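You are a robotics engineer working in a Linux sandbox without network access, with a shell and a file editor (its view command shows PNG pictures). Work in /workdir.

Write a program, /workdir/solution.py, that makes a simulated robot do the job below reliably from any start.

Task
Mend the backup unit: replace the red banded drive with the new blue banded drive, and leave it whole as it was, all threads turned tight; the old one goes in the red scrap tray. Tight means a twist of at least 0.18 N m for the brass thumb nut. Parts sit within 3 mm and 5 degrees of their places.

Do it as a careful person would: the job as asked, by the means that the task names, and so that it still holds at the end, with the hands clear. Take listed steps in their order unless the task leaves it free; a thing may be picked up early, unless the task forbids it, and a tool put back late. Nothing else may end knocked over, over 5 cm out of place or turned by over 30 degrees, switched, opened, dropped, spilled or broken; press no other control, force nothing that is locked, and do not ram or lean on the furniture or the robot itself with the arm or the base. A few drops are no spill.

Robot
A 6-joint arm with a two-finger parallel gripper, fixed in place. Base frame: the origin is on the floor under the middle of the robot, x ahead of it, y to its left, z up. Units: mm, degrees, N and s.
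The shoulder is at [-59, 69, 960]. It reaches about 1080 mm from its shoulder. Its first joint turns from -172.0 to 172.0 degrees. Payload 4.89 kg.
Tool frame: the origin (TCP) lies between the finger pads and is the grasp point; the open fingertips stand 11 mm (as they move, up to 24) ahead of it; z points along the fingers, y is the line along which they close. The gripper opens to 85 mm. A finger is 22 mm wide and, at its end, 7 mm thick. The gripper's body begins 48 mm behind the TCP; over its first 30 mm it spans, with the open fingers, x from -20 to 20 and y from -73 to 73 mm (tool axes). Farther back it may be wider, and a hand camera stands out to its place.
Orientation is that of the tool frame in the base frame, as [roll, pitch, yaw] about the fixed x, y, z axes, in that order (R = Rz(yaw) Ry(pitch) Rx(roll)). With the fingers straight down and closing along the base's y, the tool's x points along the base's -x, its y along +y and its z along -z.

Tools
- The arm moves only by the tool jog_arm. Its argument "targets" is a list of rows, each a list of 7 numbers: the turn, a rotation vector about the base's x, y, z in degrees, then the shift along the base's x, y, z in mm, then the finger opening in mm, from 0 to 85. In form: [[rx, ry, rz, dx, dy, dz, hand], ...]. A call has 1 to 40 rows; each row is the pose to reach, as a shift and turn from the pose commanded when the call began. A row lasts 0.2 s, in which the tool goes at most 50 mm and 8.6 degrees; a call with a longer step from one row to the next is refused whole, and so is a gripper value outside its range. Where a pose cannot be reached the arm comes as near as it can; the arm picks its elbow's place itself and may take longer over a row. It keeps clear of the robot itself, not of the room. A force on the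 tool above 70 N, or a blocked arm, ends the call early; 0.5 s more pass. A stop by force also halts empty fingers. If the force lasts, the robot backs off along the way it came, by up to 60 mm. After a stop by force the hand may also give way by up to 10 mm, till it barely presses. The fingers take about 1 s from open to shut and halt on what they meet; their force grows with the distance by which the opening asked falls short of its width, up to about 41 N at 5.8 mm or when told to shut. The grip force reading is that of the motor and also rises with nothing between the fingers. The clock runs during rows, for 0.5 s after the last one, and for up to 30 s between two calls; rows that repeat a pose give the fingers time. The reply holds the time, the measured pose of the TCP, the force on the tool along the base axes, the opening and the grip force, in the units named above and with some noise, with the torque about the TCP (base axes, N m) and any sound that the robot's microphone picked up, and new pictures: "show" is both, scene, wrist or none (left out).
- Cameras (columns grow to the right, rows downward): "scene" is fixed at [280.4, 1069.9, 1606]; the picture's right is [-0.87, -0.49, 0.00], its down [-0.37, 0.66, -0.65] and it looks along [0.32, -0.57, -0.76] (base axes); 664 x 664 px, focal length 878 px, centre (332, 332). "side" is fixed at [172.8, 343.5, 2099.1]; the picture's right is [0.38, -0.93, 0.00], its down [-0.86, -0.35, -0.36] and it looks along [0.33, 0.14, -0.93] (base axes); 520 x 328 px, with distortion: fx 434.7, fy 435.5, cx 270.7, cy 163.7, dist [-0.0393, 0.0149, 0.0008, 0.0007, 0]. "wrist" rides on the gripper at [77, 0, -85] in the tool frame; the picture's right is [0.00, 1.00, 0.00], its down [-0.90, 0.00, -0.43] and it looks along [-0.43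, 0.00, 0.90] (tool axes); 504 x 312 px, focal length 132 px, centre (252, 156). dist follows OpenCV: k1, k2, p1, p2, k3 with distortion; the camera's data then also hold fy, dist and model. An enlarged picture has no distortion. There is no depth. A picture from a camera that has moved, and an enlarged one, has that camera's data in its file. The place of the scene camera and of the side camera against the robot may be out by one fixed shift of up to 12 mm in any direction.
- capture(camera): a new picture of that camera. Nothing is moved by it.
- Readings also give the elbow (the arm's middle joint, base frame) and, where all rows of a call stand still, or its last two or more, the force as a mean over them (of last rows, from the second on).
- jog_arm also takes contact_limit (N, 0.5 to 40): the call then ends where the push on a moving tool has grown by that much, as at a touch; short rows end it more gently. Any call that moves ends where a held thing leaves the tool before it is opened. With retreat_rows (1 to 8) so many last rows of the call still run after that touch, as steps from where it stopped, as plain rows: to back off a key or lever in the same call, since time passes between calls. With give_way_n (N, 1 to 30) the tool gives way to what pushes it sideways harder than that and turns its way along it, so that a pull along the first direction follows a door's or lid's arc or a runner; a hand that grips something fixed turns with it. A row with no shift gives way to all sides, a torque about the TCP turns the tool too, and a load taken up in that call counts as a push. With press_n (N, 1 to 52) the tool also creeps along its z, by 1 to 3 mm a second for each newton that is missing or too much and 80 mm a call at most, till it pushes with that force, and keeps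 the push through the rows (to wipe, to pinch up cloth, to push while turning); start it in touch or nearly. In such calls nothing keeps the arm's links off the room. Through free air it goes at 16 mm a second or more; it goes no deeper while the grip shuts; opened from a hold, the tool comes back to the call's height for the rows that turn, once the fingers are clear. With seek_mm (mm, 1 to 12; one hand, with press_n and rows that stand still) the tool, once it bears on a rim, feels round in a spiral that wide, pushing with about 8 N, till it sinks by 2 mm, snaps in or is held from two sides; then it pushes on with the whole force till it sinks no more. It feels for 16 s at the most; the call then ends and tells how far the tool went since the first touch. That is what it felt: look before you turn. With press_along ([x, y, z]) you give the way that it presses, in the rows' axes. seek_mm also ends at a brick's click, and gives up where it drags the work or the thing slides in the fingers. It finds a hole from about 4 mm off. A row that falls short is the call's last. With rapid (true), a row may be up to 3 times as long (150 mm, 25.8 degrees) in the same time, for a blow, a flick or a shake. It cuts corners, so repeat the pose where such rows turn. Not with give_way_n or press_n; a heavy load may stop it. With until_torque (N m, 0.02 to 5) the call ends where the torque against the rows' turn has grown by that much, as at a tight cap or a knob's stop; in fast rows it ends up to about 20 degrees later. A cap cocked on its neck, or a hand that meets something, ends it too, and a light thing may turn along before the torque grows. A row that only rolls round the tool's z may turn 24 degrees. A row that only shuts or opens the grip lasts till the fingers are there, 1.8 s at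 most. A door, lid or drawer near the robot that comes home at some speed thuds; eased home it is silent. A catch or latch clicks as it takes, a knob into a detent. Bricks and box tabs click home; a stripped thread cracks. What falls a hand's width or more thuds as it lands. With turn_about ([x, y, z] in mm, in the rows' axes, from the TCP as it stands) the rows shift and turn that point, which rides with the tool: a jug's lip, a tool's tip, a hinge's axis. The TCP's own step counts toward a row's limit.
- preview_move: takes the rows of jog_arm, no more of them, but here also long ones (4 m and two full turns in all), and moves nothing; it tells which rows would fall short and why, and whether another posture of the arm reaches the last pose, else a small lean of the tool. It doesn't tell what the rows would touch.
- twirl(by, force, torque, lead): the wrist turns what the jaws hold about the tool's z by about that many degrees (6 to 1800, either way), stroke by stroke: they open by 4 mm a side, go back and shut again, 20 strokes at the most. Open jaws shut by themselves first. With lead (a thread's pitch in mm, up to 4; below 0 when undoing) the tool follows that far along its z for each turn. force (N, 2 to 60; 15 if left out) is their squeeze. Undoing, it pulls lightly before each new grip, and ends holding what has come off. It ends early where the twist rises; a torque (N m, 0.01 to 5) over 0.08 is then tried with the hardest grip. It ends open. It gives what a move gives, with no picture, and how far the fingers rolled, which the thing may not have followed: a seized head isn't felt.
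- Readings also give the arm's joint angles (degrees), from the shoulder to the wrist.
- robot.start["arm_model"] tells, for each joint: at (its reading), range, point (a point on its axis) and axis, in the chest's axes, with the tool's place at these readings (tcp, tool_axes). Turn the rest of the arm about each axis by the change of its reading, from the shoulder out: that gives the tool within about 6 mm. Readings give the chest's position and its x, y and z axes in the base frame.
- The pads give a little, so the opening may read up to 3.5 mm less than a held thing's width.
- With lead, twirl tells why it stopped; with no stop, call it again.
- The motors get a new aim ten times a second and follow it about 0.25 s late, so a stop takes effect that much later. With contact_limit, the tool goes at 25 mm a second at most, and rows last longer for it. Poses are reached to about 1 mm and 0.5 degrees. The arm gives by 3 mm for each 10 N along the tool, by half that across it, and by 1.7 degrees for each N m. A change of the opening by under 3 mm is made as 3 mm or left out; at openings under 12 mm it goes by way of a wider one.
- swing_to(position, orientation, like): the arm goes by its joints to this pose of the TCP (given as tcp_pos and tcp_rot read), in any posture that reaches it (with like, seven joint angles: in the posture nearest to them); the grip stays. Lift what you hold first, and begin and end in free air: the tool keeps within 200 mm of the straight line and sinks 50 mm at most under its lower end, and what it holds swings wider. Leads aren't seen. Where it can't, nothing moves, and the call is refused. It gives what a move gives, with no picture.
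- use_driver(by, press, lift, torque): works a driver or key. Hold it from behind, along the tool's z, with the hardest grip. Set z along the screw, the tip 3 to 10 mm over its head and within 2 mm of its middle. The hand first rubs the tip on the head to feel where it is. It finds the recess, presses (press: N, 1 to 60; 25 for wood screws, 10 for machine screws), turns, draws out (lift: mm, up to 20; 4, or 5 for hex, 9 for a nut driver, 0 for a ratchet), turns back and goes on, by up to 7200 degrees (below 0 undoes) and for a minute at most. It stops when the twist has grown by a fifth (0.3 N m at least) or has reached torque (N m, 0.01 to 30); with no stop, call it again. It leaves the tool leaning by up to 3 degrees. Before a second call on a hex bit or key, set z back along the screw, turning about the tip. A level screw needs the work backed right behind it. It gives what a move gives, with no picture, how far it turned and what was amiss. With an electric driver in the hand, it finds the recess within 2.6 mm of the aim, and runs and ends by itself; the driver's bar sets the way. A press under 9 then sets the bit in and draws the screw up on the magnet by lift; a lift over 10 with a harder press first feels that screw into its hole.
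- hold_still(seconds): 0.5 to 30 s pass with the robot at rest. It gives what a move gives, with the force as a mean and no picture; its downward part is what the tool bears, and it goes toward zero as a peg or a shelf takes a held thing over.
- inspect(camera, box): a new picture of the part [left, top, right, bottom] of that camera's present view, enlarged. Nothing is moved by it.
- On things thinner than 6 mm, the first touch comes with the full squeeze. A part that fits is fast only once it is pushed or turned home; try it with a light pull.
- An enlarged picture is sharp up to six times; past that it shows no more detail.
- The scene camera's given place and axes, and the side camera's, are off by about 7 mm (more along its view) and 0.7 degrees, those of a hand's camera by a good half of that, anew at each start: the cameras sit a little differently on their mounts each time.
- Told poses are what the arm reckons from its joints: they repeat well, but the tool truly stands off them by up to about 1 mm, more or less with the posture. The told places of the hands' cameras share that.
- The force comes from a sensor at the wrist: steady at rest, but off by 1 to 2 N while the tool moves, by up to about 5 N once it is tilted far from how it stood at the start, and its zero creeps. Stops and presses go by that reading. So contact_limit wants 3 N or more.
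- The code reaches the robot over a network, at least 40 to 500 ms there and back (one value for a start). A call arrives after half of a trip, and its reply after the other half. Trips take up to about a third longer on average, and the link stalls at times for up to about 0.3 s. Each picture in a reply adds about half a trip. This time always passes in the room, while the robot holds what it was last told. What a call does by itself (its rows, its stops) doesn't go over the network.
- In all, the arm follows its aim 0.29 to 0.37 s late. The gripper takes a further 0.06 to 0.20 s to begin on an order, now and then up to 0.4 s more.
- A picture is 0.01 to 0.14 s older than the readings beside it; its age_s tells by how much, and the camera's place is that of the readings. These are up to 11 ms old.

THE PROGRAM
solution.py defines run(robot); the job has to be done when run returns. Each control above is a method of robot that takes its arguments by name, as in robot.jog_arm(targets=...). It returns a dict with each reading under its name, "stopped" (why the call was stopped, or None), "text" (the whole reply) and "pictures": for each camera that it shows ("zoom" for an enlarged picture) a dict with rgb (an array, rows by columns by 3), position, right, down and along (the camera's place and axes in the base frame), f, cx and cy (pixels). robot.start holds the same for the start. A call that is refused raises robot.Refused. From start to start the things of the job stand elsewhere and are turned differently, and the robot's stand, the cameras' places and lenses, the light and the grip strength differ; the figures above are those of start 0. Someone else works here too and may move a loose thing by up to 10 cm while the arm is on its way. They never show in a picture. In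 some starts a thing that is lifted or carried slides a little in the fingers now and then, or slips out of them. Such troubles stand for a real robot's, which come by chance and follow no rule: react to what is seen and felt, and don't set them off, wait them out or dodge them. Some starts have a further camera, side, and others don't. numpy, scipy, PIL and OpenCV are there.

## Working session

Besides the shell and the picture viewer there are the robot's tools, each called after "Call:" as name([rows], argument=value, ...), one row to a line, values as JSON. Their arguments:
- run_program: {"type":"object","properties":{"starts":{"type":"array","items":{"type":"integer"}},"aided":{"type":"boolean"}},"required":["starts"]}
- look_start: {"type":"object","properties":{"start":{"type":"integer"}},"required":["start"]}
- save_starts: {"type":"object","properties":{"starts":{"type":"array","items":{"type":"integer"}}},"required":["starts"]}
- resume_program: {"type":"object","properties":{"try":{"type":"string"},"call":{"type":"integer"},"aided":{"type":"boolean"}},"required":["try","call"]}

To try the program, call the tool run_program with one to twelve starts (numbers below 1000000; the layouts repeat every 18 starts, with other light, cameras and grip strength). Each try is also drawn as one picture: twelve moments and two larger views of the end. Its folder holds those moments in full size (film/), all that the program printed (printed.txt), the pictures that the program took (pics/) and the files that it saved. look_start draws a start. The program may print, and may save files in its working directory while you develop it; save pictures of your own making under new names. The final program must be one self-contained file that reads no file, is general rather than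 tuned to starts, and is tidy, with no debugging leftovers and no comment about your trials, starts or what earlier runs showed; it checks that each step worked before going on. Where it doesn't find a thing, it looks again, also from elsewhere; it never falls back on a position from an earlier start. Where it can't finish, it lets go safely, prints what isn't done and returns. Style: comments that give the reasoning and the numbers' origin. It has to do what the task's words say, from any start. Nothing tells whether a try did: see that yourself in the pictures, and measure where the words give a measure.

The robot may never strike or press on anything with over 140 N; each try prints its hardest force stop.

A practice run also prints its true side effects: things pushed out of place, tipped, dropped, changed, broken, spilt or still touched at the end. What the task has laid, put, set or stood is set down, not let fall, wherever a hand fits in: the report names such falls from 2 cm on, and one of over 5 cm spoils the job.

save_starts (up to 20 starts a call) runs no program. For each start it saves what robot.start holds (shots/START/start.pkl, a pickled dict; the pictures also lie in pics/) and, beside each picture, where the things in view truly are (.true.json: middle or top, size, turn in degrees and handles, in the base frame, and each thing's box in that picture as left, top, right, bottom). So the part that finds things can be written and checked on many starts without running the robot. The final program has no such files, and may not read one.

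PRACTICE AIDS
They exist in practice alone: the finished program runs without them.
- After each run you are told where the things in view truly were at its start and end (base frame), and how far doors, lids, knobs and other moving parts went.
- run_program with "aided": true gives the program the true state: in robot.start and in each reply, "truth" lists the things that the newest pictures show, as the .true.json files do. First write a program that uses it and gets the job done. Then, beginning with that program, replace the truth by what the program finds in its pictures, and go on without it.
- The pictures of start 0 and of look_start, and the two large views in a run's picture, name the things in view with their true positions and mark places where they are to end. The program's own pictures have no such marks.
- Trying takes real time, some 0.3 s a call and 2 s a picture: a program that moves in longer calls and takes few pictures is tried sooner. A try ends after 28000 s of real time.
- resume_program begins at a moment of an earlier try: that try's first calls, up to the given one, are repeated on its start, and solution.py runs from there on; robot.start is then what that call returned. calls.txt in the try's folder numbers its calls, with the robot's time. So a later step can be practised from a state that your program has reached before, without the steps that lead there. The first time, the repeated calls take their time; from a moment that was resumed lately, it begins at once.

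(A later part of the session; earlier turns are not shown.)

Call:
run_program(starts=[4,5,10,16,7,2], aided=true)

```text
start 4: the program ran to its end; ended at 50 s after 47 calls; force stops 0; side effects: none; picture: runs/009_start4/film.png
truly, at the start (base frame, mm): silver unit lid middle [565.0, 704.0, 859.0], turned -90.0 degrees; blue banded drive middle [565.0, 874.0, 800.0], turned -90.0 degrees; brass thumb nut middle [565.0, 766.0, 883.0], turned -90.0 degrees; brass thumb nut middle [565.0, 642.0, 883.0], turned -90.0 degrees; red scrap tray top [565.0, 499.0, 754.0], turned 90.0 degrees
truly, at the end (base frame, mm): silver unit lid middle [565.0, 704.0, 859.0], turned -90.0 degrees; blue banded drive middle [565.0, 874.0, 800.0], turned -90.0 degrees; brass thumb nut middle [565.0, 766.0, 883.0], turned -90.0 degrees; brass thumb nut middle [565.0, 642.0, 883.0], turned -90.0 degrees; red scrap tray top [565.0, 499.0, 754.0], turned 90.0 degrees; red scrap tray middle [565.0, 499.0, 763.0], turned -90.0 degrees; backup unit middle [565.0, 704.0, 817.0], turned -90.0 degrees; repair parts board middle [620.0, 704.0, 760.0], turned -90.0 degrees; black plug middle [400.0, 146.0, 745.0], turned 0.0 degrees; blue plug middle [348.0, 148.0, 746.0], turned 0.0 degrees; white plug middle [452.0, 146.0, 744.0], turned 0.0 degrees

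start 5: the program ran to its end; ended at 39 s after 47 calls; force stops 0; side effects: none; picture: runs/009_start5/film.png
truly, at the start (base frame, mm): silver unit lid middle [515.0, 654.0, 859.0], turned -90.0 degrees; blue banded drive middle [515.0, 824.0, 800.0], turned -90.0 degrees; brass thumb nut middle [515.0, 716.0, 883.0], turned -90.0 degrees; brass thumb nut middle [515.0, 592.0, 883.0], turned -90.0 degrees; red scrap tray top [515.0, 449.0, 754.0], turned 90.0 degrees; red scrap tray middle [515.0, 449.0, 763.0], turned -90.0 degrees; red plug middle [246.0, 96.0, 745.0], turned 0.0 degrees; blue plug middle [298.0, 98.0, 746.0], turned 0.0 degrees; black plug middle [350.0, 96.0, 745.0], turned 0.0 degrees
truly, at the end (base frame, mm): silver unit lid middle [515.0, 654.0, 859.0], turned -90.0 degrees; blue banded drive middle [515.0, 824.0, 800.0], turned -90.0 degrees; brass thumb nut middle [515.0, 716.0, 883.0], turned -90.0 degrees; brass thumb nut middle [515.0, 592.0, 883.0], turned -90.0 degrees; red scrap tray top [515.0, 449.0, 754.0], turned 90.0 degrees; red scrap tray middle [515.0, 449.0, 763.0], turned -90.0 degrees; backup unit middle [515.0, 654.0, 817.0], turned -90.0 degrees; repair parts board middle [570.0, 654.0, 760.0], turned -90.0 degrees; black plug middle [350.0, 96.0, 745.0], turned 0.0 degrees; blue plug middle [298.0, 98.0, 746.0], turned 0.0 degrees; white plug middle [402.0, 96.0, 744.0], turned 0.0 degrees

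start 10: the program ran to its end; ended at 43 s after 47 calls; force stops 0; side effects: none; picture: runs/009_start10/film.png
truly, at the start (base frame, mm): silver unit lid middle [515.0, 654.0, 859.0], turned -90.0 degrees; blue banded drive middle [515.0, 824.0, 800.0], turned -90.0 degrees; brass thumb nut middle [515.0, 716.0, 883.0], turned -90.0 degrees; brass thumb nut middle [515.0, 592.0, 883.0], turned -90.0 degrees; red scrap tray top [515.0, 449.0, 754.0], turned 90.0 degrees
truly, at the end (base frame, mm): silver unit lid middle [515.0, 654.0, 859.0], turned -90.0 degrees; blue banded drive middle [515.0, 824.0, 800.0], turned -90.0 degrees; brass thumb nut middle [515.0, 716.0, 883.0], turned -90.0 degrees; brass thumb nut middle [515.0, 592.0, 883.0], turned -90.0 degrees; red scrap tray top [515.0, 449.0, 754.0], turned 90.0 degrees; red scrap tray middle [515.0, 449.0, 763.0], turned -90.0 degrees; backup unit middle [515.0, 654.0, 817.0], turned -90.0 degrees; repair parts board middle [570.0, 654.0, 760.0], turned -90.0 degrees; black plug middle [350.0, 96.0, 745.0], turned 0.0 degrees; blue plug middle [298.0, 98.0, 746.0], turned 0.0 degrees; white plug middle [402.0, 96.0, 744.0], turned 0.0 degrees

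start 16: the program ran to its end; ended at 39 s after 47 calls; force stops 0; side effects: none; picture: runs/009_start16/film.png
truly, at the start (base frame, mm): silver unit lid middle [615.0, 654.0, 859.0], turned -90.0 degrees; blue banded drive middle [615.0, 824.0, 800.0], turned -90.0 degrees; brass thumb nut middle [615.0, 716.0, 883.0], turned -90.0 degrees; brass thumb nut middle [615.0, 592.0, 883.0], turned -90.0 degrees; red scrap tray top [615.0, 449.0, 754.0], turned 90.0 degrees
truly, at the end (base frame, mm): silver unit lid middle [615.0, 654.0, 859.0], turned -90.0 degrees; blue banded drive middle [615.0, 824.0, 800.0], turned -90.0 degrees; brass thumb nut middle [615.0, 716.0, 883.0], turned -90.0 degrees; brass thumb nut middle [615.0, 592.0, 883.0], turned -90.0 degrees; red scrap tray top [615.0, 449.0, 754.0], turned 90.0 degrees; red scrap tray middle [615.0, 449.0, 763.0], turned -90.0 degrees; backup unit middle [615.0, 654.0, 817.0], turned -90.0 degrees; repair parts board middle [670.0, 654.0, 760.0], turned -90.0 degrees; black plug middle [450.0, 96.0, 745.0], turned 0.0 degrees; blue plug middle [398.0, 98.0, 746.0], turned 0.0 degrees; white plug middle [502.0, 96.0, 744.0], turned 0.0 degrees

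start 7: the program ran to its end; ended at 42 s after 47 calls; force stops 0; side effects: none; picture: runs/009_start7/film.png
truly, at the start (base frame, mm): silver unit lid middle [515.0, 654.0, 859.0], turned -90.0 degrees; blue banded drive middle [515.0, 824.0, 800.0], turned -90.0 degrees; brass thumb nut middle [515.0, 716.0, 883.0], turned -90.0 degrees; brass thumb nut middle [515.0, 592.0, 883.0], turned -90.0 degrees; red scrap tray top [515.0, 449.0, 754.0], turned 90.0 degrees; mini computer middle [545.0, 11.0, 770.0], turned -90.0 degrees; teal staff t-shirt middle [711.0, 217.0, 796.0], its own corners (two of the hem, then the upper outer ends) [[622.0, 243.0, 746.0], [670.0, 224.0, 745.0], [614.0, 157.0, 759.0], [643.0, 167.0, 745.0]], the middle of its top edge [749.0, 220.0, 840.0], 10% lying open; white plug middle [402.0, 96.0, 744.0], turned 0.0 degrees; white washing tub middle [712.0, 217.0, 780.0], turned -90.0 degrees; black plug middle [350.0, 96.0, 745.0], turned 0.0 degrees; test console middle [545.0, -201.0, 796.0], turned -90.0 degrees; blue plug middle [298.0, 98.0, 746.0], turned 0.0 degrees; red plug middle [246.0, 96.0, 745.0], turned 0.0 degrees
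truly, at the end (base frame, mm): silver unit lid middle [515.0, 654.0, 859.0], turned -90.0 degrees; blue banded drive middle [515.0, 824.0, 800.0], turned -90.0 degrees; brass thumb nut middle [515.0, 716.0, 883.0], turned -90.0 degrees; brass thumb nut middle [515.0, 592.0, 883.0], turned -90.0 degrees; red scrap tray top [515.0, 449.0, 754.0], turned 90.0 degrees; red scrap tray middle [515.0, 449.0, 763.0], turned -90.0 degrees; backup unit middle [515.0, 654.0, 817.0], turned -90.0 degrees; repair parts board middle [570.0, 654.0, 760.0], turned -90.0 degrees; black plug middle [350.0, 96.0, 745.0], turned 0.0 degrees; blue plug middle [298.0, 98.0, 746.0], turned 0.0 degrees; white plug middle [402.0, 96.0, 744.0], turned 0.0 degrees

start 2: the program ran to its end; ended at 49 s after 47 calls; force stops 0; side effects: none; picture: runs/009_start2/film.png
truly, at the start (base frame, mm): silver unit lid middle [515.0, 654.0, 859.0], turned -90.0 degrees; blue banded drive middle [515.0, 824.0, 800.0], turned -90.0 degrees; brass thumb nut middle [515.0, 716.0, 883.0], turned -90.0 degrees; brass thumb nut middle [515.0, 592.0, 883.0], turned -90.0 degrees; red scrap tray top [515.0, 449.0, 754.0], turned 90.0 degrees; red scrap tray middle [515.0, 449.0, 763.0], turned -90.0 degrees; teal staff t-shirt middle [711.0, 217.0, 796.0], its own corners (two of the hem, then the upper outer ends) [[622.0, 243.0, 746.0], [670.0, 224.0, 745.0], [614.0, 157.0, 759.0], [643.0, 167.0, 745.0]], the middle of its top edge [749.0, 220.0, 840.0], 10% lying open; white washing tub middle [712.0, 217.0, 780.0], turned -90.0 degrees
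truly, at the end (base frame, mm): silver unit lid middle [515.0, 654.0, 859.0], turned -90.0 degrees; blue banded drive middle [515.0, 824.0, 800.0], turned -90.0 degrees; brass thumb nut middle [515.0, 716.0, 883.0], turned -90.0 degrees; brass thumb nut middle [515.0, 592.0, 883.0], turned -90.0 degrees; red scrap tray top [515.0, 449.0, 754.0], turned 90.0 degrees; red scrap tray middle [515.0, 449.0, 763.0], turned -90.0 degrees; backup unit middle [515.0, 654.0, 817.0], turned -90.0 degrees; repair parts board middle [570.0, 654.0, 760.0], turned -90.0 degrees; black plug middle [350.0, 96.0, 745.0], turned 0.0 degrees; blue plug middle [298.0, 98.0, 746.0], turned 0.0 degrees; white plug middle [402.0, 96.0, 744.0], turned 0.0 degrees
```

```bash
cd /workdir; ls runs/009_start4; python3 - <<'EOF'
import pickle,cv2,numpy as np
rows=[]
for s in (4,5,10,16,7,2):
    c,D=pickle.load(open(f'runs/009_start{s}/cal.pkl','rb'))
    ims=[cv2.resize(p['rgb'][:,96:408,::-1],(140,140),interpolation=cv2.INTER_AREA) for t,p,_,_ in D if t.startswith('nut')]
    rows.append(np.hstack(ims))
    off=np.array([R.T@(p['position']-q) for t,p,q,R in D]); print(s,off.mean(0).round(2),off.std(0).round(2))
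cv2.imwrite('dev/b.png',np.vstack(rows))
EOF
```

```text
cal.pkl
calls.txt
film
film.png
log.txt
pics
printed.txt
solution.py
4 [ 76.77  -0.21 -83.23] [1.05 0.82 0.4 ]
5 [ 76.74  -0.25 -83.64] [0.57 0.57 0.37]
10 [ 76.75  -0.18 -83.71] [0.58 0.51 0.26]
16 [ 76.65   0.22 -83.31] [0.57 0.61 0.2 ]
7 [ 77.04   0.17 -83.4 ] [0.56 0.65 0.27]
2 [ 7.82e+01 -7.00e-02 -8.31e+01] [0.6  0.6  0.12]
```

View /workdir/dev/b.png

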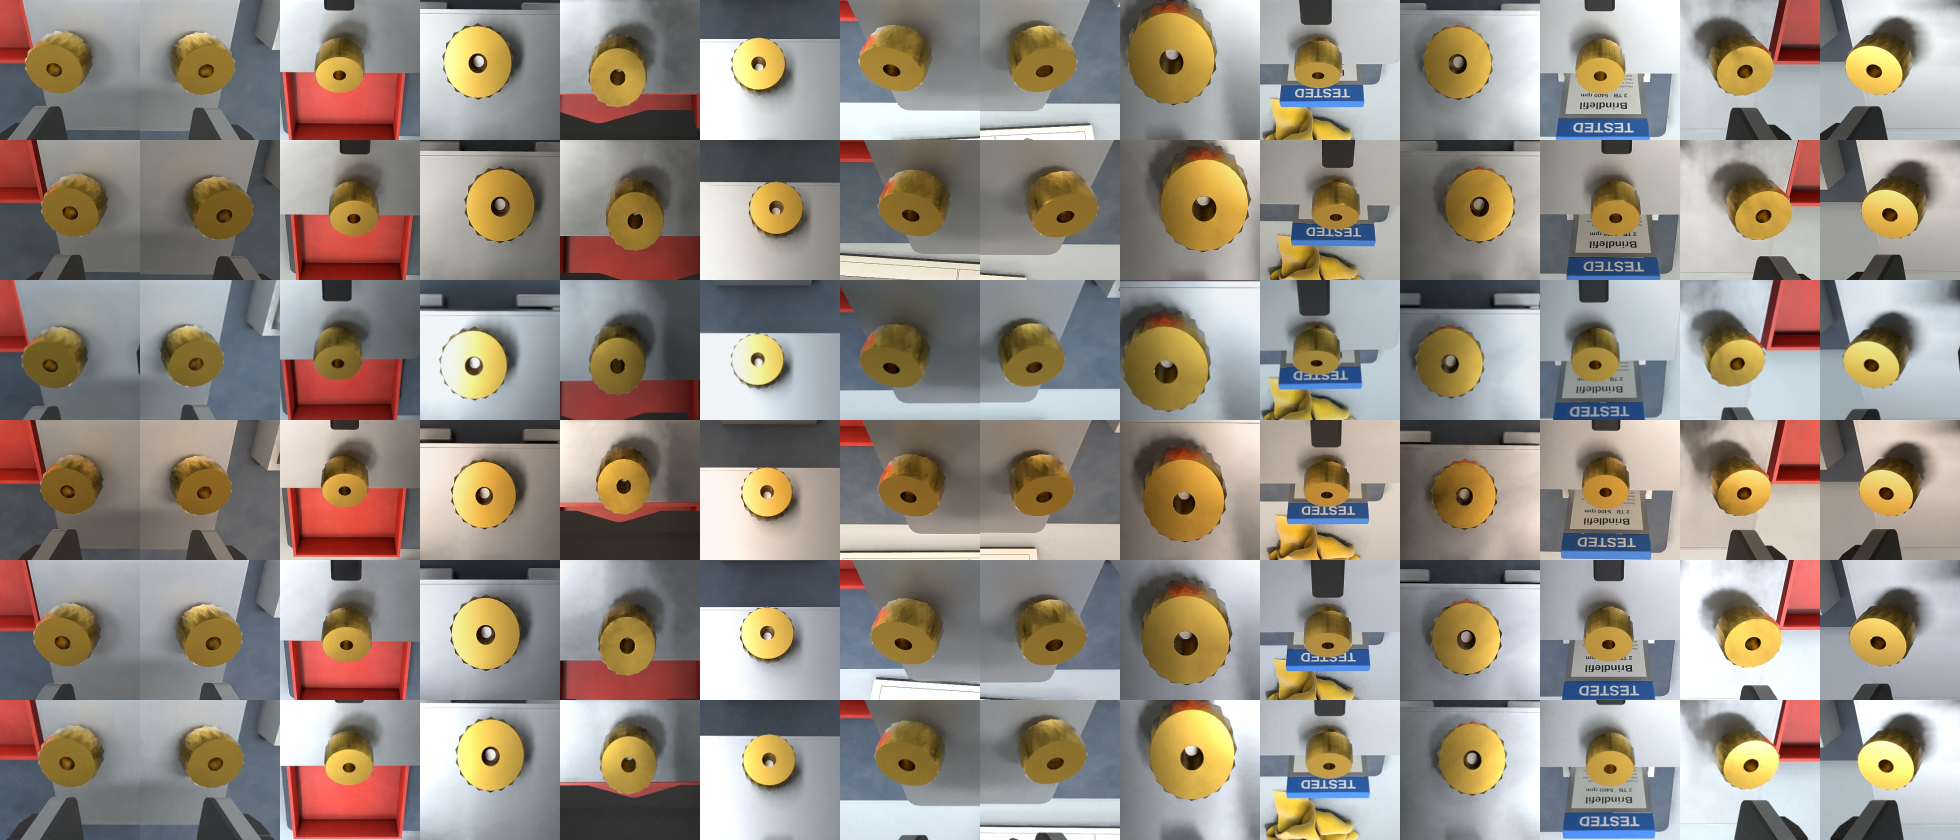

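```bash
cd /workdir; python3 - <<'EOF'
import pickle,cv2,numpy as np
from scipy.spatial.transform import Rotation as Rot
np.set_printoptions(precision=2,suppress=True,linewidth=200)
for s in (4,2):
    c,D=pickle.load(open(f'runs/009_start{s}/cal.pkl','rb'))
    for t,p,q,R in D:
        if t.endswith('-1') or t.startswith('lid'): continue
        C=np.array([p['right'],p['down'],p['along']]).T
        N=np.array([[0,1,0],[-0.903,0,-0.4295],[-0.4295,0,0.903]]).T
        print(s,t.ljust(16),R.T@(p['position']-q), p['position']-q-R@[77,0,-83.5], Rot.from_matrix(R.T@C@N.T).as_rotvec(degrees=True), p['f'],p['cx'],p['cy'])
EOF
```

```text
4 wide             [ 77.45  -1.   -83.26] [-0.45 -1.   -0.23] [ 0.09 -0.08  0.09] 131.5 252.0 156.0
4 z2               [ 77.55  -1.   -83.36] [-0.55 -1.   -0.13] [ 0.09 -0.1   0.09] 263.0 220.0 158.0
4 nut 180 0 1      [ 76.95  -1.4  -83.27] [ 0.05 -1.4  -0.23] [ 0.06 -0.09  0.07] 789.1 -48.0 108.0
4 nut 90 0 1       [ 75.5    0.12 -83.1 ] [ 0.12 -1.5  -0.4 ] [ 0.   -0.14  0.09] 789.1 252.0 432.0
4 nut 90 30 1      [ 75.04   0.31 -83.72] [ 0.3  -1.81 -0.78] [ 0.03 -0.05  0.1 ] 789.1 252.0 270.0
4 nut 180 -20 1    [ 77.86  -0.85 -82.59] [-0.49 -0.85 -1.15] [ 0.15 -0.2   0.07] 789.1 -78.0 192.0
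4 nut 270 -20 1    [ 78.46   1.29 -83.51] [-1.3  -1.37 -0.48] [-0.03  0.01  0.07] 789.1 246.0 6.0
4 nut 270 0 1      [ 77.85   0.04 -83.06] [-0.05 -0.85 -0.43] [-0.07  0.07  0.11] 789.1 252.0 -120.0
4 nut 0 0 1        [ 76.86   1.08 -83.13] [-0.15 -1.08 -0.37] [-0.07 -0.08  0.07] 789.1 564.0 108.0
4 blue             [ 75.22   0.19 -84.39] [ 0.2  -1.97 -0.28] [-0.04  0.01  0.12] 526.1 252.0 84.0
4 tray             [ 76.52  -0.26 -82.67] [-0.25 -0.47 -0.83] [ 0.08 -0.35  0.06] 394.6 252.0 267.0
4 mat              [ 76.61  -0.93 -83.27] [ 0.39 -0.93 -0.23] [ 0.14 -0.05  0.16] 131.5 252.0 156.0
4 mat2             [ 76.61  -0.83 -83.27] [ 0.39 -0.83 -0.23] [ 0.15 -0.05  0.22] 263.0 214.0 216.0
2 wide             [ 78.76   0.25 -83.14] [-1.75  0.25 -0.37] [ 0.01 -0.07 -0.03] 131.5 252.0 156.0
2 z2               [ 78.95   0.25 -83.24] [-1.95  0.25 -0.27] [ 0.01 -0.07 -0.03] 263.0 220.0 160.0
2 nut 180 0 1      [ 78.95  -0.39 -83.16] [-1.95 -0.39 -0.33] [-0.12 -0.13 -0.04] 789.1 -54.0 108.0
2 nut 90 0 1       [ 77.9   -0.85 -83.2 ] [-0.85  0.9  -0.3 ] [ 0.01  0.01 -0.02] 789.1 252.0 432.0
2 nut 90 30 1      [ 77.35  -0.5  -83.15] [-0.5   0.48 -0.13] [0.07 0.08 0.03] 789.1 252.0 276.0
2 nut 180 -20 1    [ 79.06  -0.28 -83.05] [-1.79 -0.28 -1.13] [-0.06 -0.17 -0.01] 789.1 -72.0 186.0
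2 nut 270 -20 1    [ 78.06   0.8  -82.96] [-0.8  -0.8  -0.88] [-0.03 -0.22  0.02] 789.1 246.0 0.0
2 nut 270 0 1      [ 77.9    1.04 -83.1 ] [-1.03 -0.9  -0.4 ] [ 0.08 -0.06  0.03] 789.1 252.0 -120.0
2 nut 0 0 1        [ 77.3    0.07 -83.1 ] [ 0.3  -0.07 -0.4 ] [0.02 0.   0.03] 789.1 558.0 114.0
2 blue             [ 77.51  -0.45 -83.13] [-0.45  0.63 -0.01] [-0.    0.12  0.03] 526.1 252.0 88.0
2 tray             [ 78.33  -0.94 -82.69] [-0.93  1.34 -0.8 ] [-0.06 -0.19 -0.02] 394.6 252.0 270.0
2 mat              [ 78.57   0.23 -83.11] [-1.56  0.23 -0.39] [-0.08 -0.08  0.03] 131.5 252.0 156.0
2 mat2             [ 78.57   0.33 -83.02] [-1.56  0.33 -0.49] [-0.07 -0.08  0.08] 263.0 212.0 216.0
```

```bash
cd /workdir; mkdir -p src; cat > src/20_geom.py <<'EOF'
# ---------------------------------------------------------------- geometry

UP = np.array([0.0, 0.0, 1.0])


def vec(*values):
    return np.array(values, float)


def unit(v):
    return v / np.linalg.norm(v)


def turn(rotvec):
    """Rotation matrix of a rotation vector in degrees."""
    return Rotation.from_rotvec(np.array(rotvec, float), degrees=True).as_matrix()


def turn_vector(matrix):
    return Rotation.from_matrix(matrix).as_rotvec(degrees=True)


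def heading(v):
    return np.degrees(np.arctan2(v[1], v[0]))


def bearing(degrees):
    return vec(np.cos(np.radians(degrees)), np.sin(np.radians(degrees)), 0)


def wrap(degrees, period=360.0):
    return (degrees + period / 2) % period - period / 2


class Pose:
    """A frame: origin p and axes R (columns). a * b chains frames, a(points) maps points."""

    def __init__(self, p=(0, 0, 0), R=np.eye(3)):
        self.p, self.R = np.array(p, float), np.array(R, float)

    def __call__(self, points):
        return np.asarray(points, float) @ self.R.T + self.p

    def __mul__(self, other):
        return Pose(self(other.p), self.R @ other.R)

    def inv(self):
        return Pose(-self.R.T @ self.p, self.R.T)

    def shifted(self, d):
        return Pose(self.p + d, self.R)

    def nudged(self, x):
        """Shifted by x[:3] and turned by x[3:], both in its own axes."""
        return self * Pose(x[:3], turn(x[3:]))

    @property
    def yaw(self):
        return heading(self.R[:, 0])

    @property
    def tilt(self):
        return np.degrees(np.arccos(np.clip(self.R[2, 2], -1, 1)))


def level(p, yaw=0.0):
    return Pose(p, turn(yaw * UP))


def hand(side, lean=0.0):
    """Tool axes with the fingers down and the camera (tool x) towards the heading `side`.
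    A positive lean tips the fingers that way too, which puts the camera on top."""
    return turn(side * UP) @ turn([0, -lean, 0]) @ np.diag([1.0, -1.0, -1.0])
EOF
cat > src/30_view.py <<'EOF'
# ---------------------------------------------------------------- pictures

def yellowness(rgb):
    return (np.minimum(rgb[..., 0], rgb[..., 1]) - rgb[..., 2]) / (rgb.max(-1) + 20)


def blueness(rgb):
    return (rgb[..., 2] - rgb[..., 0]) / (rgb.max(-1) + 20)


def redness(rgb):
    return (rgb[..., 0] - rgb[..., 1:].max(-1)) / (rgb.max(-1) + 20)


def darkness(rgb):
    return -0.5 * np.log(rgb.mean(-1) + 20)


class View:
    """A picture with its pinhole camera. `fix` corrects the told camera pose and
    `gains` takes the colour cast out."""

    def __init__(self, picture, fix=Pose(), gains=1.0):
        axes = np.array([picture["right"], picture["down"], picture["along"]]).T
        self.told = Pose(picture["position"], Rotation.from_matrix(axes).as_matrix())
        self.pose = self.told * fix
        self.f = picture["f"]
        # cx and cy count from the picture's corner, array indices from a pixel's middle.
        self.centre = vec(picture["cx"] - 0.5, picture["cy"] - 0.5)
        self.rgb = (picture["rgb"] * np.float32(gains)).astype(np.float32)
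        self.size = np.array(self.rgb.shape[1::-1])

    def project(self, points):
        local = self.pose.inv()(points)
        return self.f * local[..., :2] / np.maximum(local[..., 2:], 1.0) + self.centre

    def on_plane(self, pixel, z):
        ray = self.pose.R @ np.append((np.asarray(pixel) - self.centre) / self.f, 1.0)
        return self.pose.p + ray * (z - self.pose.p[2]) / ray[2]

    def inside(self, pixels, margin=0):
        return np.all((pixels >= margin) & (pixels <= self.size - 1 - margin), axis=-1)

    def colours(self, pixels):
        """Colours at an array of pixels; black outside the picture."""
        grid = np.float32(pixels).reshape(-1, pixels.shape[-2], 2)
        found = cv2.remap(self.rgb, grid[..., 0], grid[..., 1], cv2.INTER_LINEAR)
        return found.reshape(pixels.shape[:-1] + (3,))

    def scale(self, point):
        """Pixels per mm at a point."""
        return self.f / max(self.pose.inv()(point)[2], 1.0)


class Plan:
    """A view redrawn to scale on the x-y plane of a frame, `half` mm to each side."""

    def __init__(self, view, frame, half, step):
        self.frame, self.step = frame, step
        self.n = int(half / step)
        ticks = np.arange(-self.n, self.n + 1) * step
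        x, y = np.meshgrid(ticks, ticks)
        pixels = view.project(frame(np.dstack([x, y, 0 * x])))
        self.seen = view.inside(pixels)
        self.rgb = view.colours(pixels)

    def point(self, column, row):
        return self.frame([(column - self.n) * self.step, (row - self.n) * self.step, 0])

    def blobs(self, mask, least):
        """Patches of the mask over `least` mm2, largest first: (frame with x along the
        patch, length, width, area) of the tightest rectangle round each."""
        mask = cv2.morphologyEx(np.uint8(mask & self.seen), cv2.MORPH_OPEN, np.ones((2, 2)))
        found = []
        for outline in cv2.findContours(mask, cv2.RETR_EXTERNAL, cv2.CHAIN_APPROX_NONE)[0]:
            area = (cv2.contourArea(outline) + len(outline) / 2) * self.step ** 2
            if area >= least:
                (column, row), (a, b), angle = cv2.minAreaRect(outline)
                axes = self.frame.R @ turn((angle + 90 * (a < b)) * UP)
                found.append((Pose(self.point(column - 0.5, row - 0.5), axes),
                              (max(a, b) + 1) * self.step, (min(a, b) + 1) * self.step, area))
        return sorted(found, key=lambda blob: -blob[3])


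# ---------------------------------------------------------------- fitting shapes to edges
# A shape is a function of the eye's place in the shape's own frame. It returns its visible
# edges as groups (points, tangents, outward directions, feature); the feature is a colour
# measure that falls when the edge is crossed outwards, or None for any change of colour.

def circle(centre, radius, feature, count=48):
    angle = np.linspace(0, 2 * np.pi, count, endpoint=False)
    out = np.stack([np.cos(angle), np.sin(angle), 0 * angle], 1)
    return vec(*centre) + radius * out, np.cross(UP, out), out, feature


def box_outline(eye, low, high, feature, spacing=2.0, trim=1.5):
    """The silhouette of a box: the edges between a face that is seen and one that is not."""
    bounds, groups = (vec(*low), vec(*high)), []
    for along in range(3):
        i, j = (along + 1) % 3, (along + 2) % 3
        for si, sj in ((0, 0), (0, 1), (1, 0), (1, 1)):
            out = np.zeros(3)
            out[i], out[j] = 2 * si - 1, 2 * sj - 1
            if ((eye[i] - bounds[si][i]) * out[i] > 0) == ((eye[j] - bounds[sj][j]) * out[j] > 0):
                continue
            run = np.arange(low[along] + trim, high[along] - trim + 0.01, spacing)
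            points = np.zeros((len(run), 3))
            points[:, along], points[:, i], points[:, j] = run, bounds[si][i], bounds[sj][j]
            groups.append((points, np.tile(np.eye(3)[along], (len(run), 1)),
                           np.tile(out, (len(run), 1)), feature))
    return groups


def find_edges(view, shape, pose, reach, hidden=None):
    """Searches across each edge of the shape, `reach` mm to either side. Returns the
    shape's points, the pixels found for them, the normals there, and the number sought."""
    found, sought = [], 0
    for points, tangents, outward, feature in shape(pose.inv()(view.pose.p)):
        at = view.project(pose(points))
        along = view.project(pose(points + 0.1 * tangents)) - at
        along /= np.linalg.norm(along, axis=1, keepdims=True) + 1e-9
        normal = along[:, ::-1] * [1, -1]
        normal *= np.sign(np.sum(normal * (view.project(pose(points + 0.1 * outward)) - at), 1))[:, None]
        span = max(2.5, reach * view.scale(pose(points.mean(0))))
        usable = view.inside(at, 4)
        if hidden is not None:
            usable &= ~hidden(view, pose(points))
        if not usable.any():
            continue
        points, at, along, normal = points[usable], at[usable], along[usable], normal[usable]
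        sought += len(at)
        offsets = np.arange(-np.ceil(span) - 2, np.ceil(span) + 2.1, 0.5)
        line = at[:, None] + offsets[:, None] * normal[:, None]
        profile = sum(view.colours(line + k * along[:, None]) for k in (-1, 0, 1)) / 3
        profile = gaussian_filter1d(profile, 1.5, axis=1)
        if feature is None:
            log = np.log(profile + 20)
            slope = 0.4 * np.linalg.norm(log[:, 4:] - log[:, :-4], axis=2)
        else:
            slope = feature(profile[:, :-4]) - feature(profile[:, 4:])
        offsets = offsets[2:-2]
        slope = slope * view.inside(line[:, 2:-2], 3)
        # Of two edges the one nearer to where it was expected is preferred.
        best = np.argmax((slope * np.exp(-0.5 * (offsets / span) ** 2))[:, 1:-1], 1) + 1
        left, peak, right = (slope[np.arange(len(at)), best + k] for k in (-1, 0, 1))
        offset = offsets[best] + 0.5 * np.clip(
            0.5 * (right - left) / np.maximum(2 * peak - left - right, 1e-6), -1, 1)
        good = peak > 0.03  # the grain makes steps of about 0.01
        found.append((points[good], (at + offset[:, None] * normal)[good], normal[good]))
    if not found:
        return np.zeros((0, 3)), np.zeros((0, 2)), np.zeros((0, 2)), 0
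    return (*(np.concatenate(part) for part in zip(*found)), sought)


def fit_shape(views, shape, guess, spread, reaches=(2.5, 1.2, 0.6), hidden=None):
    """The pose near `guess` that lays the shape on the edges of the views, and the share of
    its edge points that then lie on an edge. `spread` tells how far the guess may be off
    (3 shifts in mm, 3 turns in degrees, in the shape's axes); 0 keeps that part fixed."""
    spread = vec(*spread)
    x, share = np.zeros(6), 0.0
    for reach in reaches:
        edges = [find_edges(view, shape, guess.nudged(x * spread), reach, hidden) for view in views]
        if sum(len(edge[0]) for edge in edges) < 12:
            return guess, 0.0

        def misses(x):
            pose = guess.nudged(x * spread)
            return np.concatenate([np.sum((view.project(pose(points)) - pixels) * normals, 1)
                                   for view, (points, pixels, normals, _) in zip(views, edges)])

        for width in np.maximum(0.8, reach * views[0].scale(guess.p) * vec(0.6, 0.3, 0.15, 0.15)):
            miss = misses(x)
            slopes = np.stack([(misses(x + 1e-3 * e) - miss) / 1e-3 for e in np.eye(6)], 1)
            # Cauchy weights. Neighbouring points err alike, so each counts only as a
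            # measurement good to 2 pixels against the guess.
            weights = 0.25 / (1 + (miss / width) ** 2)
            x = x - np.linalg.solve(slopes.T * weights @ slopes + np.eye(6),
                                    slopes.T @ (weights * miss) + x)
        share = np.sum(np.abs(misses(x)) < 1.5) / sum(edge[3] for edge in edges)
    return guess.nudged(x * spread), share
EOF
cat > src/00_head.py <<'EOF'
import cv2
import numpy as np
from scipy.ndimage import gaussian_filter1d
from scipy.optimize import least_squares
from scipy.spatial.transform import Rotation
EOF
cat > dev/lib.py <<'EOF'
import glob, pickle, json, sys
for f in sorted(glob.glob('/workdir/src/*.py')): exec(compile(open(f).read(), f, 'exec'))
np.set_printoptions(precision=2,suppress=True,linewidth=200)
def draw(view, shape, pose, img=None, col=(0,255,0), k=1):
    if img is None: img=cv2.resize(np.clip(view.rgb,0,255).astype(np.uint8)[:,:,::-1],None,fx=k,fy=k,interpolation=cv2.INTER_CUBIC)
    for g in shape(pose.inv()(view.pose.p)):
        for u in view.project(pose(g[0])):
            u=(u+0.5)*k-0.5
            if 0<=u[0]<img.shape[1]-1 and 0<=u[1]<img.shape[0]-1: img[int(round(u[1])),int(round(u[0]))]=col
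    return img
def grid(ims, cols, path):
    H=max(a.shape[0] for a in ims); W=max(a.shape[1] for a in ims); rows=(len(ims)+cols-1)//cols
    M=np.zeros((rows*H,cols*W,3),np.uint8)
    for i,a in enumerate(ims): M[i//cols*H:i//cols*H+a.shape[0], i%cols*W:i%cols*W+a.shape[1]]=a
    cv2.imwrite(path,M)
def loadpic(path):
    d=json.load(open(path[:-4]+'.json')); d={k:(np.array(v) if isinstance(v,list) else v) for k,v in d.items()}
    d['rgb']=cv2.imread(path)[:,:,::-1].copy(); return d
EOF
cat > dev/t1.py <<'EOF'
exec(open('/workdir/dev/lib.py').read())
RH,RR=3.2,12.3
def nut_top(eye): return [circle((0,0,0),RH,None,40),circle((0,0,0),RR,None,60)]
def hole(eye): return [circle((0,0,0),RH,None,48)]
def spot_nut(view, frame, half):
    plan=Plan(view,frame,half+15,0.4)
    log=cv2.GaussianBlur(np.log(plan.rgb+20),(0,0),0.8)
    gx,gy=cv2.Sobel(log,cv2.CV_32F,1,0)/8,cv2.Sobel(log,cv2.CV_32F,0,1)/8
    xx,xy,yy=(gx*gx).sum(2),(gx*gy).sum(2),(gy*gy).sum(2); m=xx+yy
    c2,s2=(xx-yy)/(m+0.001),2*xy/(m+0.001); e=m/(m+0.001)
    t=np.arange(-36,37)*0.4; X,Y=np.meshgrid(t,t); r=np.hypot(X,Y); a=np.arctan2(Y,X)
    band=lambda r0,w:(lambda k:k/k.sum())(np.exp(-0.5*((r-r0)/w)**2))
    ring=band(RH,0.3)+band(RR,0.5); face=((r>4.5)&(r<11))/((r>4.5)&(r<11)).sum()
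    f=lambda im,k:cv2.filter2D(np.float32(im),-1,np.float32(k))
    score=f(c2,ring*np.cos(2*a))+f(s2,ring*np.sin(2*a))-f(e,face)+f(np.clip(yellowness(plan.rgb)/0.3,0,1),face)
    row,col=np.unravel_index(np.argmax(score),score.shape)
    return Pose(plan.point(col,row),frame.R),score.max()
ims=[]
for s in (4,5,10,16,7,2):
    c,D=pickle.load(open(f'runs/009_start{s}/cal.pkl','rb')); obs=[]; sc=[]
    for t,p,q,R in D:
        if not t.startswith('nut'): continue
        sg=int(t.split()[-1]); v=View(p)
        g,score=spot_nut(v,level(c+[0,62*sg,893]),15)
        g,sh=fit_shape([v],hole,g,(3,3,3,0,0,0),(1.0,0.6,0.4))
        sc.append((score,sh)); obs.append((sg,v,v.project(g.p),q,R,t))
        im=draw(v,nut_top,g); u=v.project(g.p).astype(int); ims.append(cv2.getRectSubPix(im,(140,140),tuple(map(float,u))))
    print(s,np.min(sc,0))
    for mode in ('cam','tcp'):
        mount=np.mean([R.T@(v.told.p-q) for _,v,_,q,R,_ in obs],0)
        def res(x):
            fix=Pose().nudged(x[:6]); out=[]
            for sg,v,u,q,R,t in obs:
                v.pose=(v.told if mode=='cam' else Pose(q+R@mount,v.told.R))*fix
                P=x[6:9] if sg<0 else x[9:12]
                out+=list((v.project(P)-u)/v.scale(P))
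            return np.array(out+list(0.15*x[:3]/4)+list(0.15*x[3:6]/0.4))
        r=least_squares(res,np.r_[np.zeros(6),c+[0,-62,893],c+[0,62,893]])
        print('  ',mode,r.x[:6],r.x[6:9]-c-[0,-62,893],r.x[9:]-c-[0,62,893],'rms %.3f max %.2f'%(np.sqrt(np.mean(r.fun[:-6]**2)),np.abs(r.fun[:-6]).max()), 'mean b',np.mean([v.told.p-q-R@mount for _,v,_,q,R,_ in obs],0))
grid(ims,14,'dev/b.png')
EOF
python3 dev/t1.py
```

```text
4 [2.13 0.98]
   cam [ 4.6   2.23  2.08  0.4   0.1  -0.13] [-0.4  -1.57 -1.19] [ 0.11 -0.81 -1.51] rms 0.107 max 0.28 mean b [-0.19 -1.3  -0.26]
   tcp [ 5.91  1.33 -2.63  0.17 -0.24  0.11] [-0.71 -2.52 -1.2 ] [ 0.62  2.35 -1.34] rms 0.246 max 0.91 mean b [-0.19 -1.3  -0.26]
5 [2.11 0.9 ]
   cam [-2.86 -1.53  0.31 -0.05 -0.12 -0.58] [ 0.26 -2.75 -2.  ] [-0.22  1.4  -2.48] rms 0.166 max 0.37 mean b [ 0.43 -0.67 -0.1 ]
   tcp [-3.   -1.61  0.74 -0.27 -0.03 -0.51] [-0.26 -1.63 -0.98] [-0.56  1.48 -1.09] rms 0.105 max 0.20 mean b [ 0.43 -0.67 -0.1 ]
10 [1.79 0.92]
   cam [ 5.77 -3.99  1.23  0.06  0.3   0.29] [0.08 0.38 0.47] [ 0.35 -2.04  0.49] rms 0.105 max 0.30 mean b [-0.06 -0.74 -0.13]
   tcp [ 6.16 -2.41  3.16  0.12  0.17  0.64] [-0.33  2.61  2.7 ] [ 0.71 -2.94  2.86] rms 0.135 max 0.27 mean b [-0.06 -0.74 -0.13]
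16 [2.07 0.94]
   cam [ 1.55  2.4   2.12  0.18  0.11 -0.32] [0.62 4.73 2.72] [ 0.28 -3.81  3.02] rms 0.138 max 0.28 mean b [ 0.69 -0.05 -0.06]
   tcp [ 1.99  2.4  -1.21  0.15 -0.04 -0.05] [-0.48  3.57  3.35] [-0.21 -2.94  3.87] rms 0.093 max 0.18 mean b [ 0.69 -0.05 -0.06]
7 [2.08 0.79]
   cam [ 1.56 -4.69 -0.17  0.01 -0.1  -0.14] [-0.6  -0.44 -1.63] [-0.87  3.22 -1.66] rms 0.138 max 0.34 mean b [-0.5   0.67  0.  ]
   tcp [ 0.99 -3.63 -0.64  0.1   0.06 -0.2 ] [-0.02 -0.89 -0.26] [-0.54  2.01 -0.2 ] rms 0.135 max 0.29 mean b [-0.5   0.67  0.  ]
2 [2.04 0.98]
   cam [-1.03  5.58 -0.76  0.17  0.37  0.08] [-1.11 -0.19 -1.18] [-0.72  1.24 -0.99] rms 0.067 max 0.18 mean b [-0.81 -0.18 -0.09]
   tcp [-1.06  5.24 -1.71 -0.03  0.38 -0.31] [ 0.17 -0.46 -0.83] [-0.3   1.65 -0.5 ] rms 0.115 max 0.20 mean b [-0.81 -0.18 -0.09]
```

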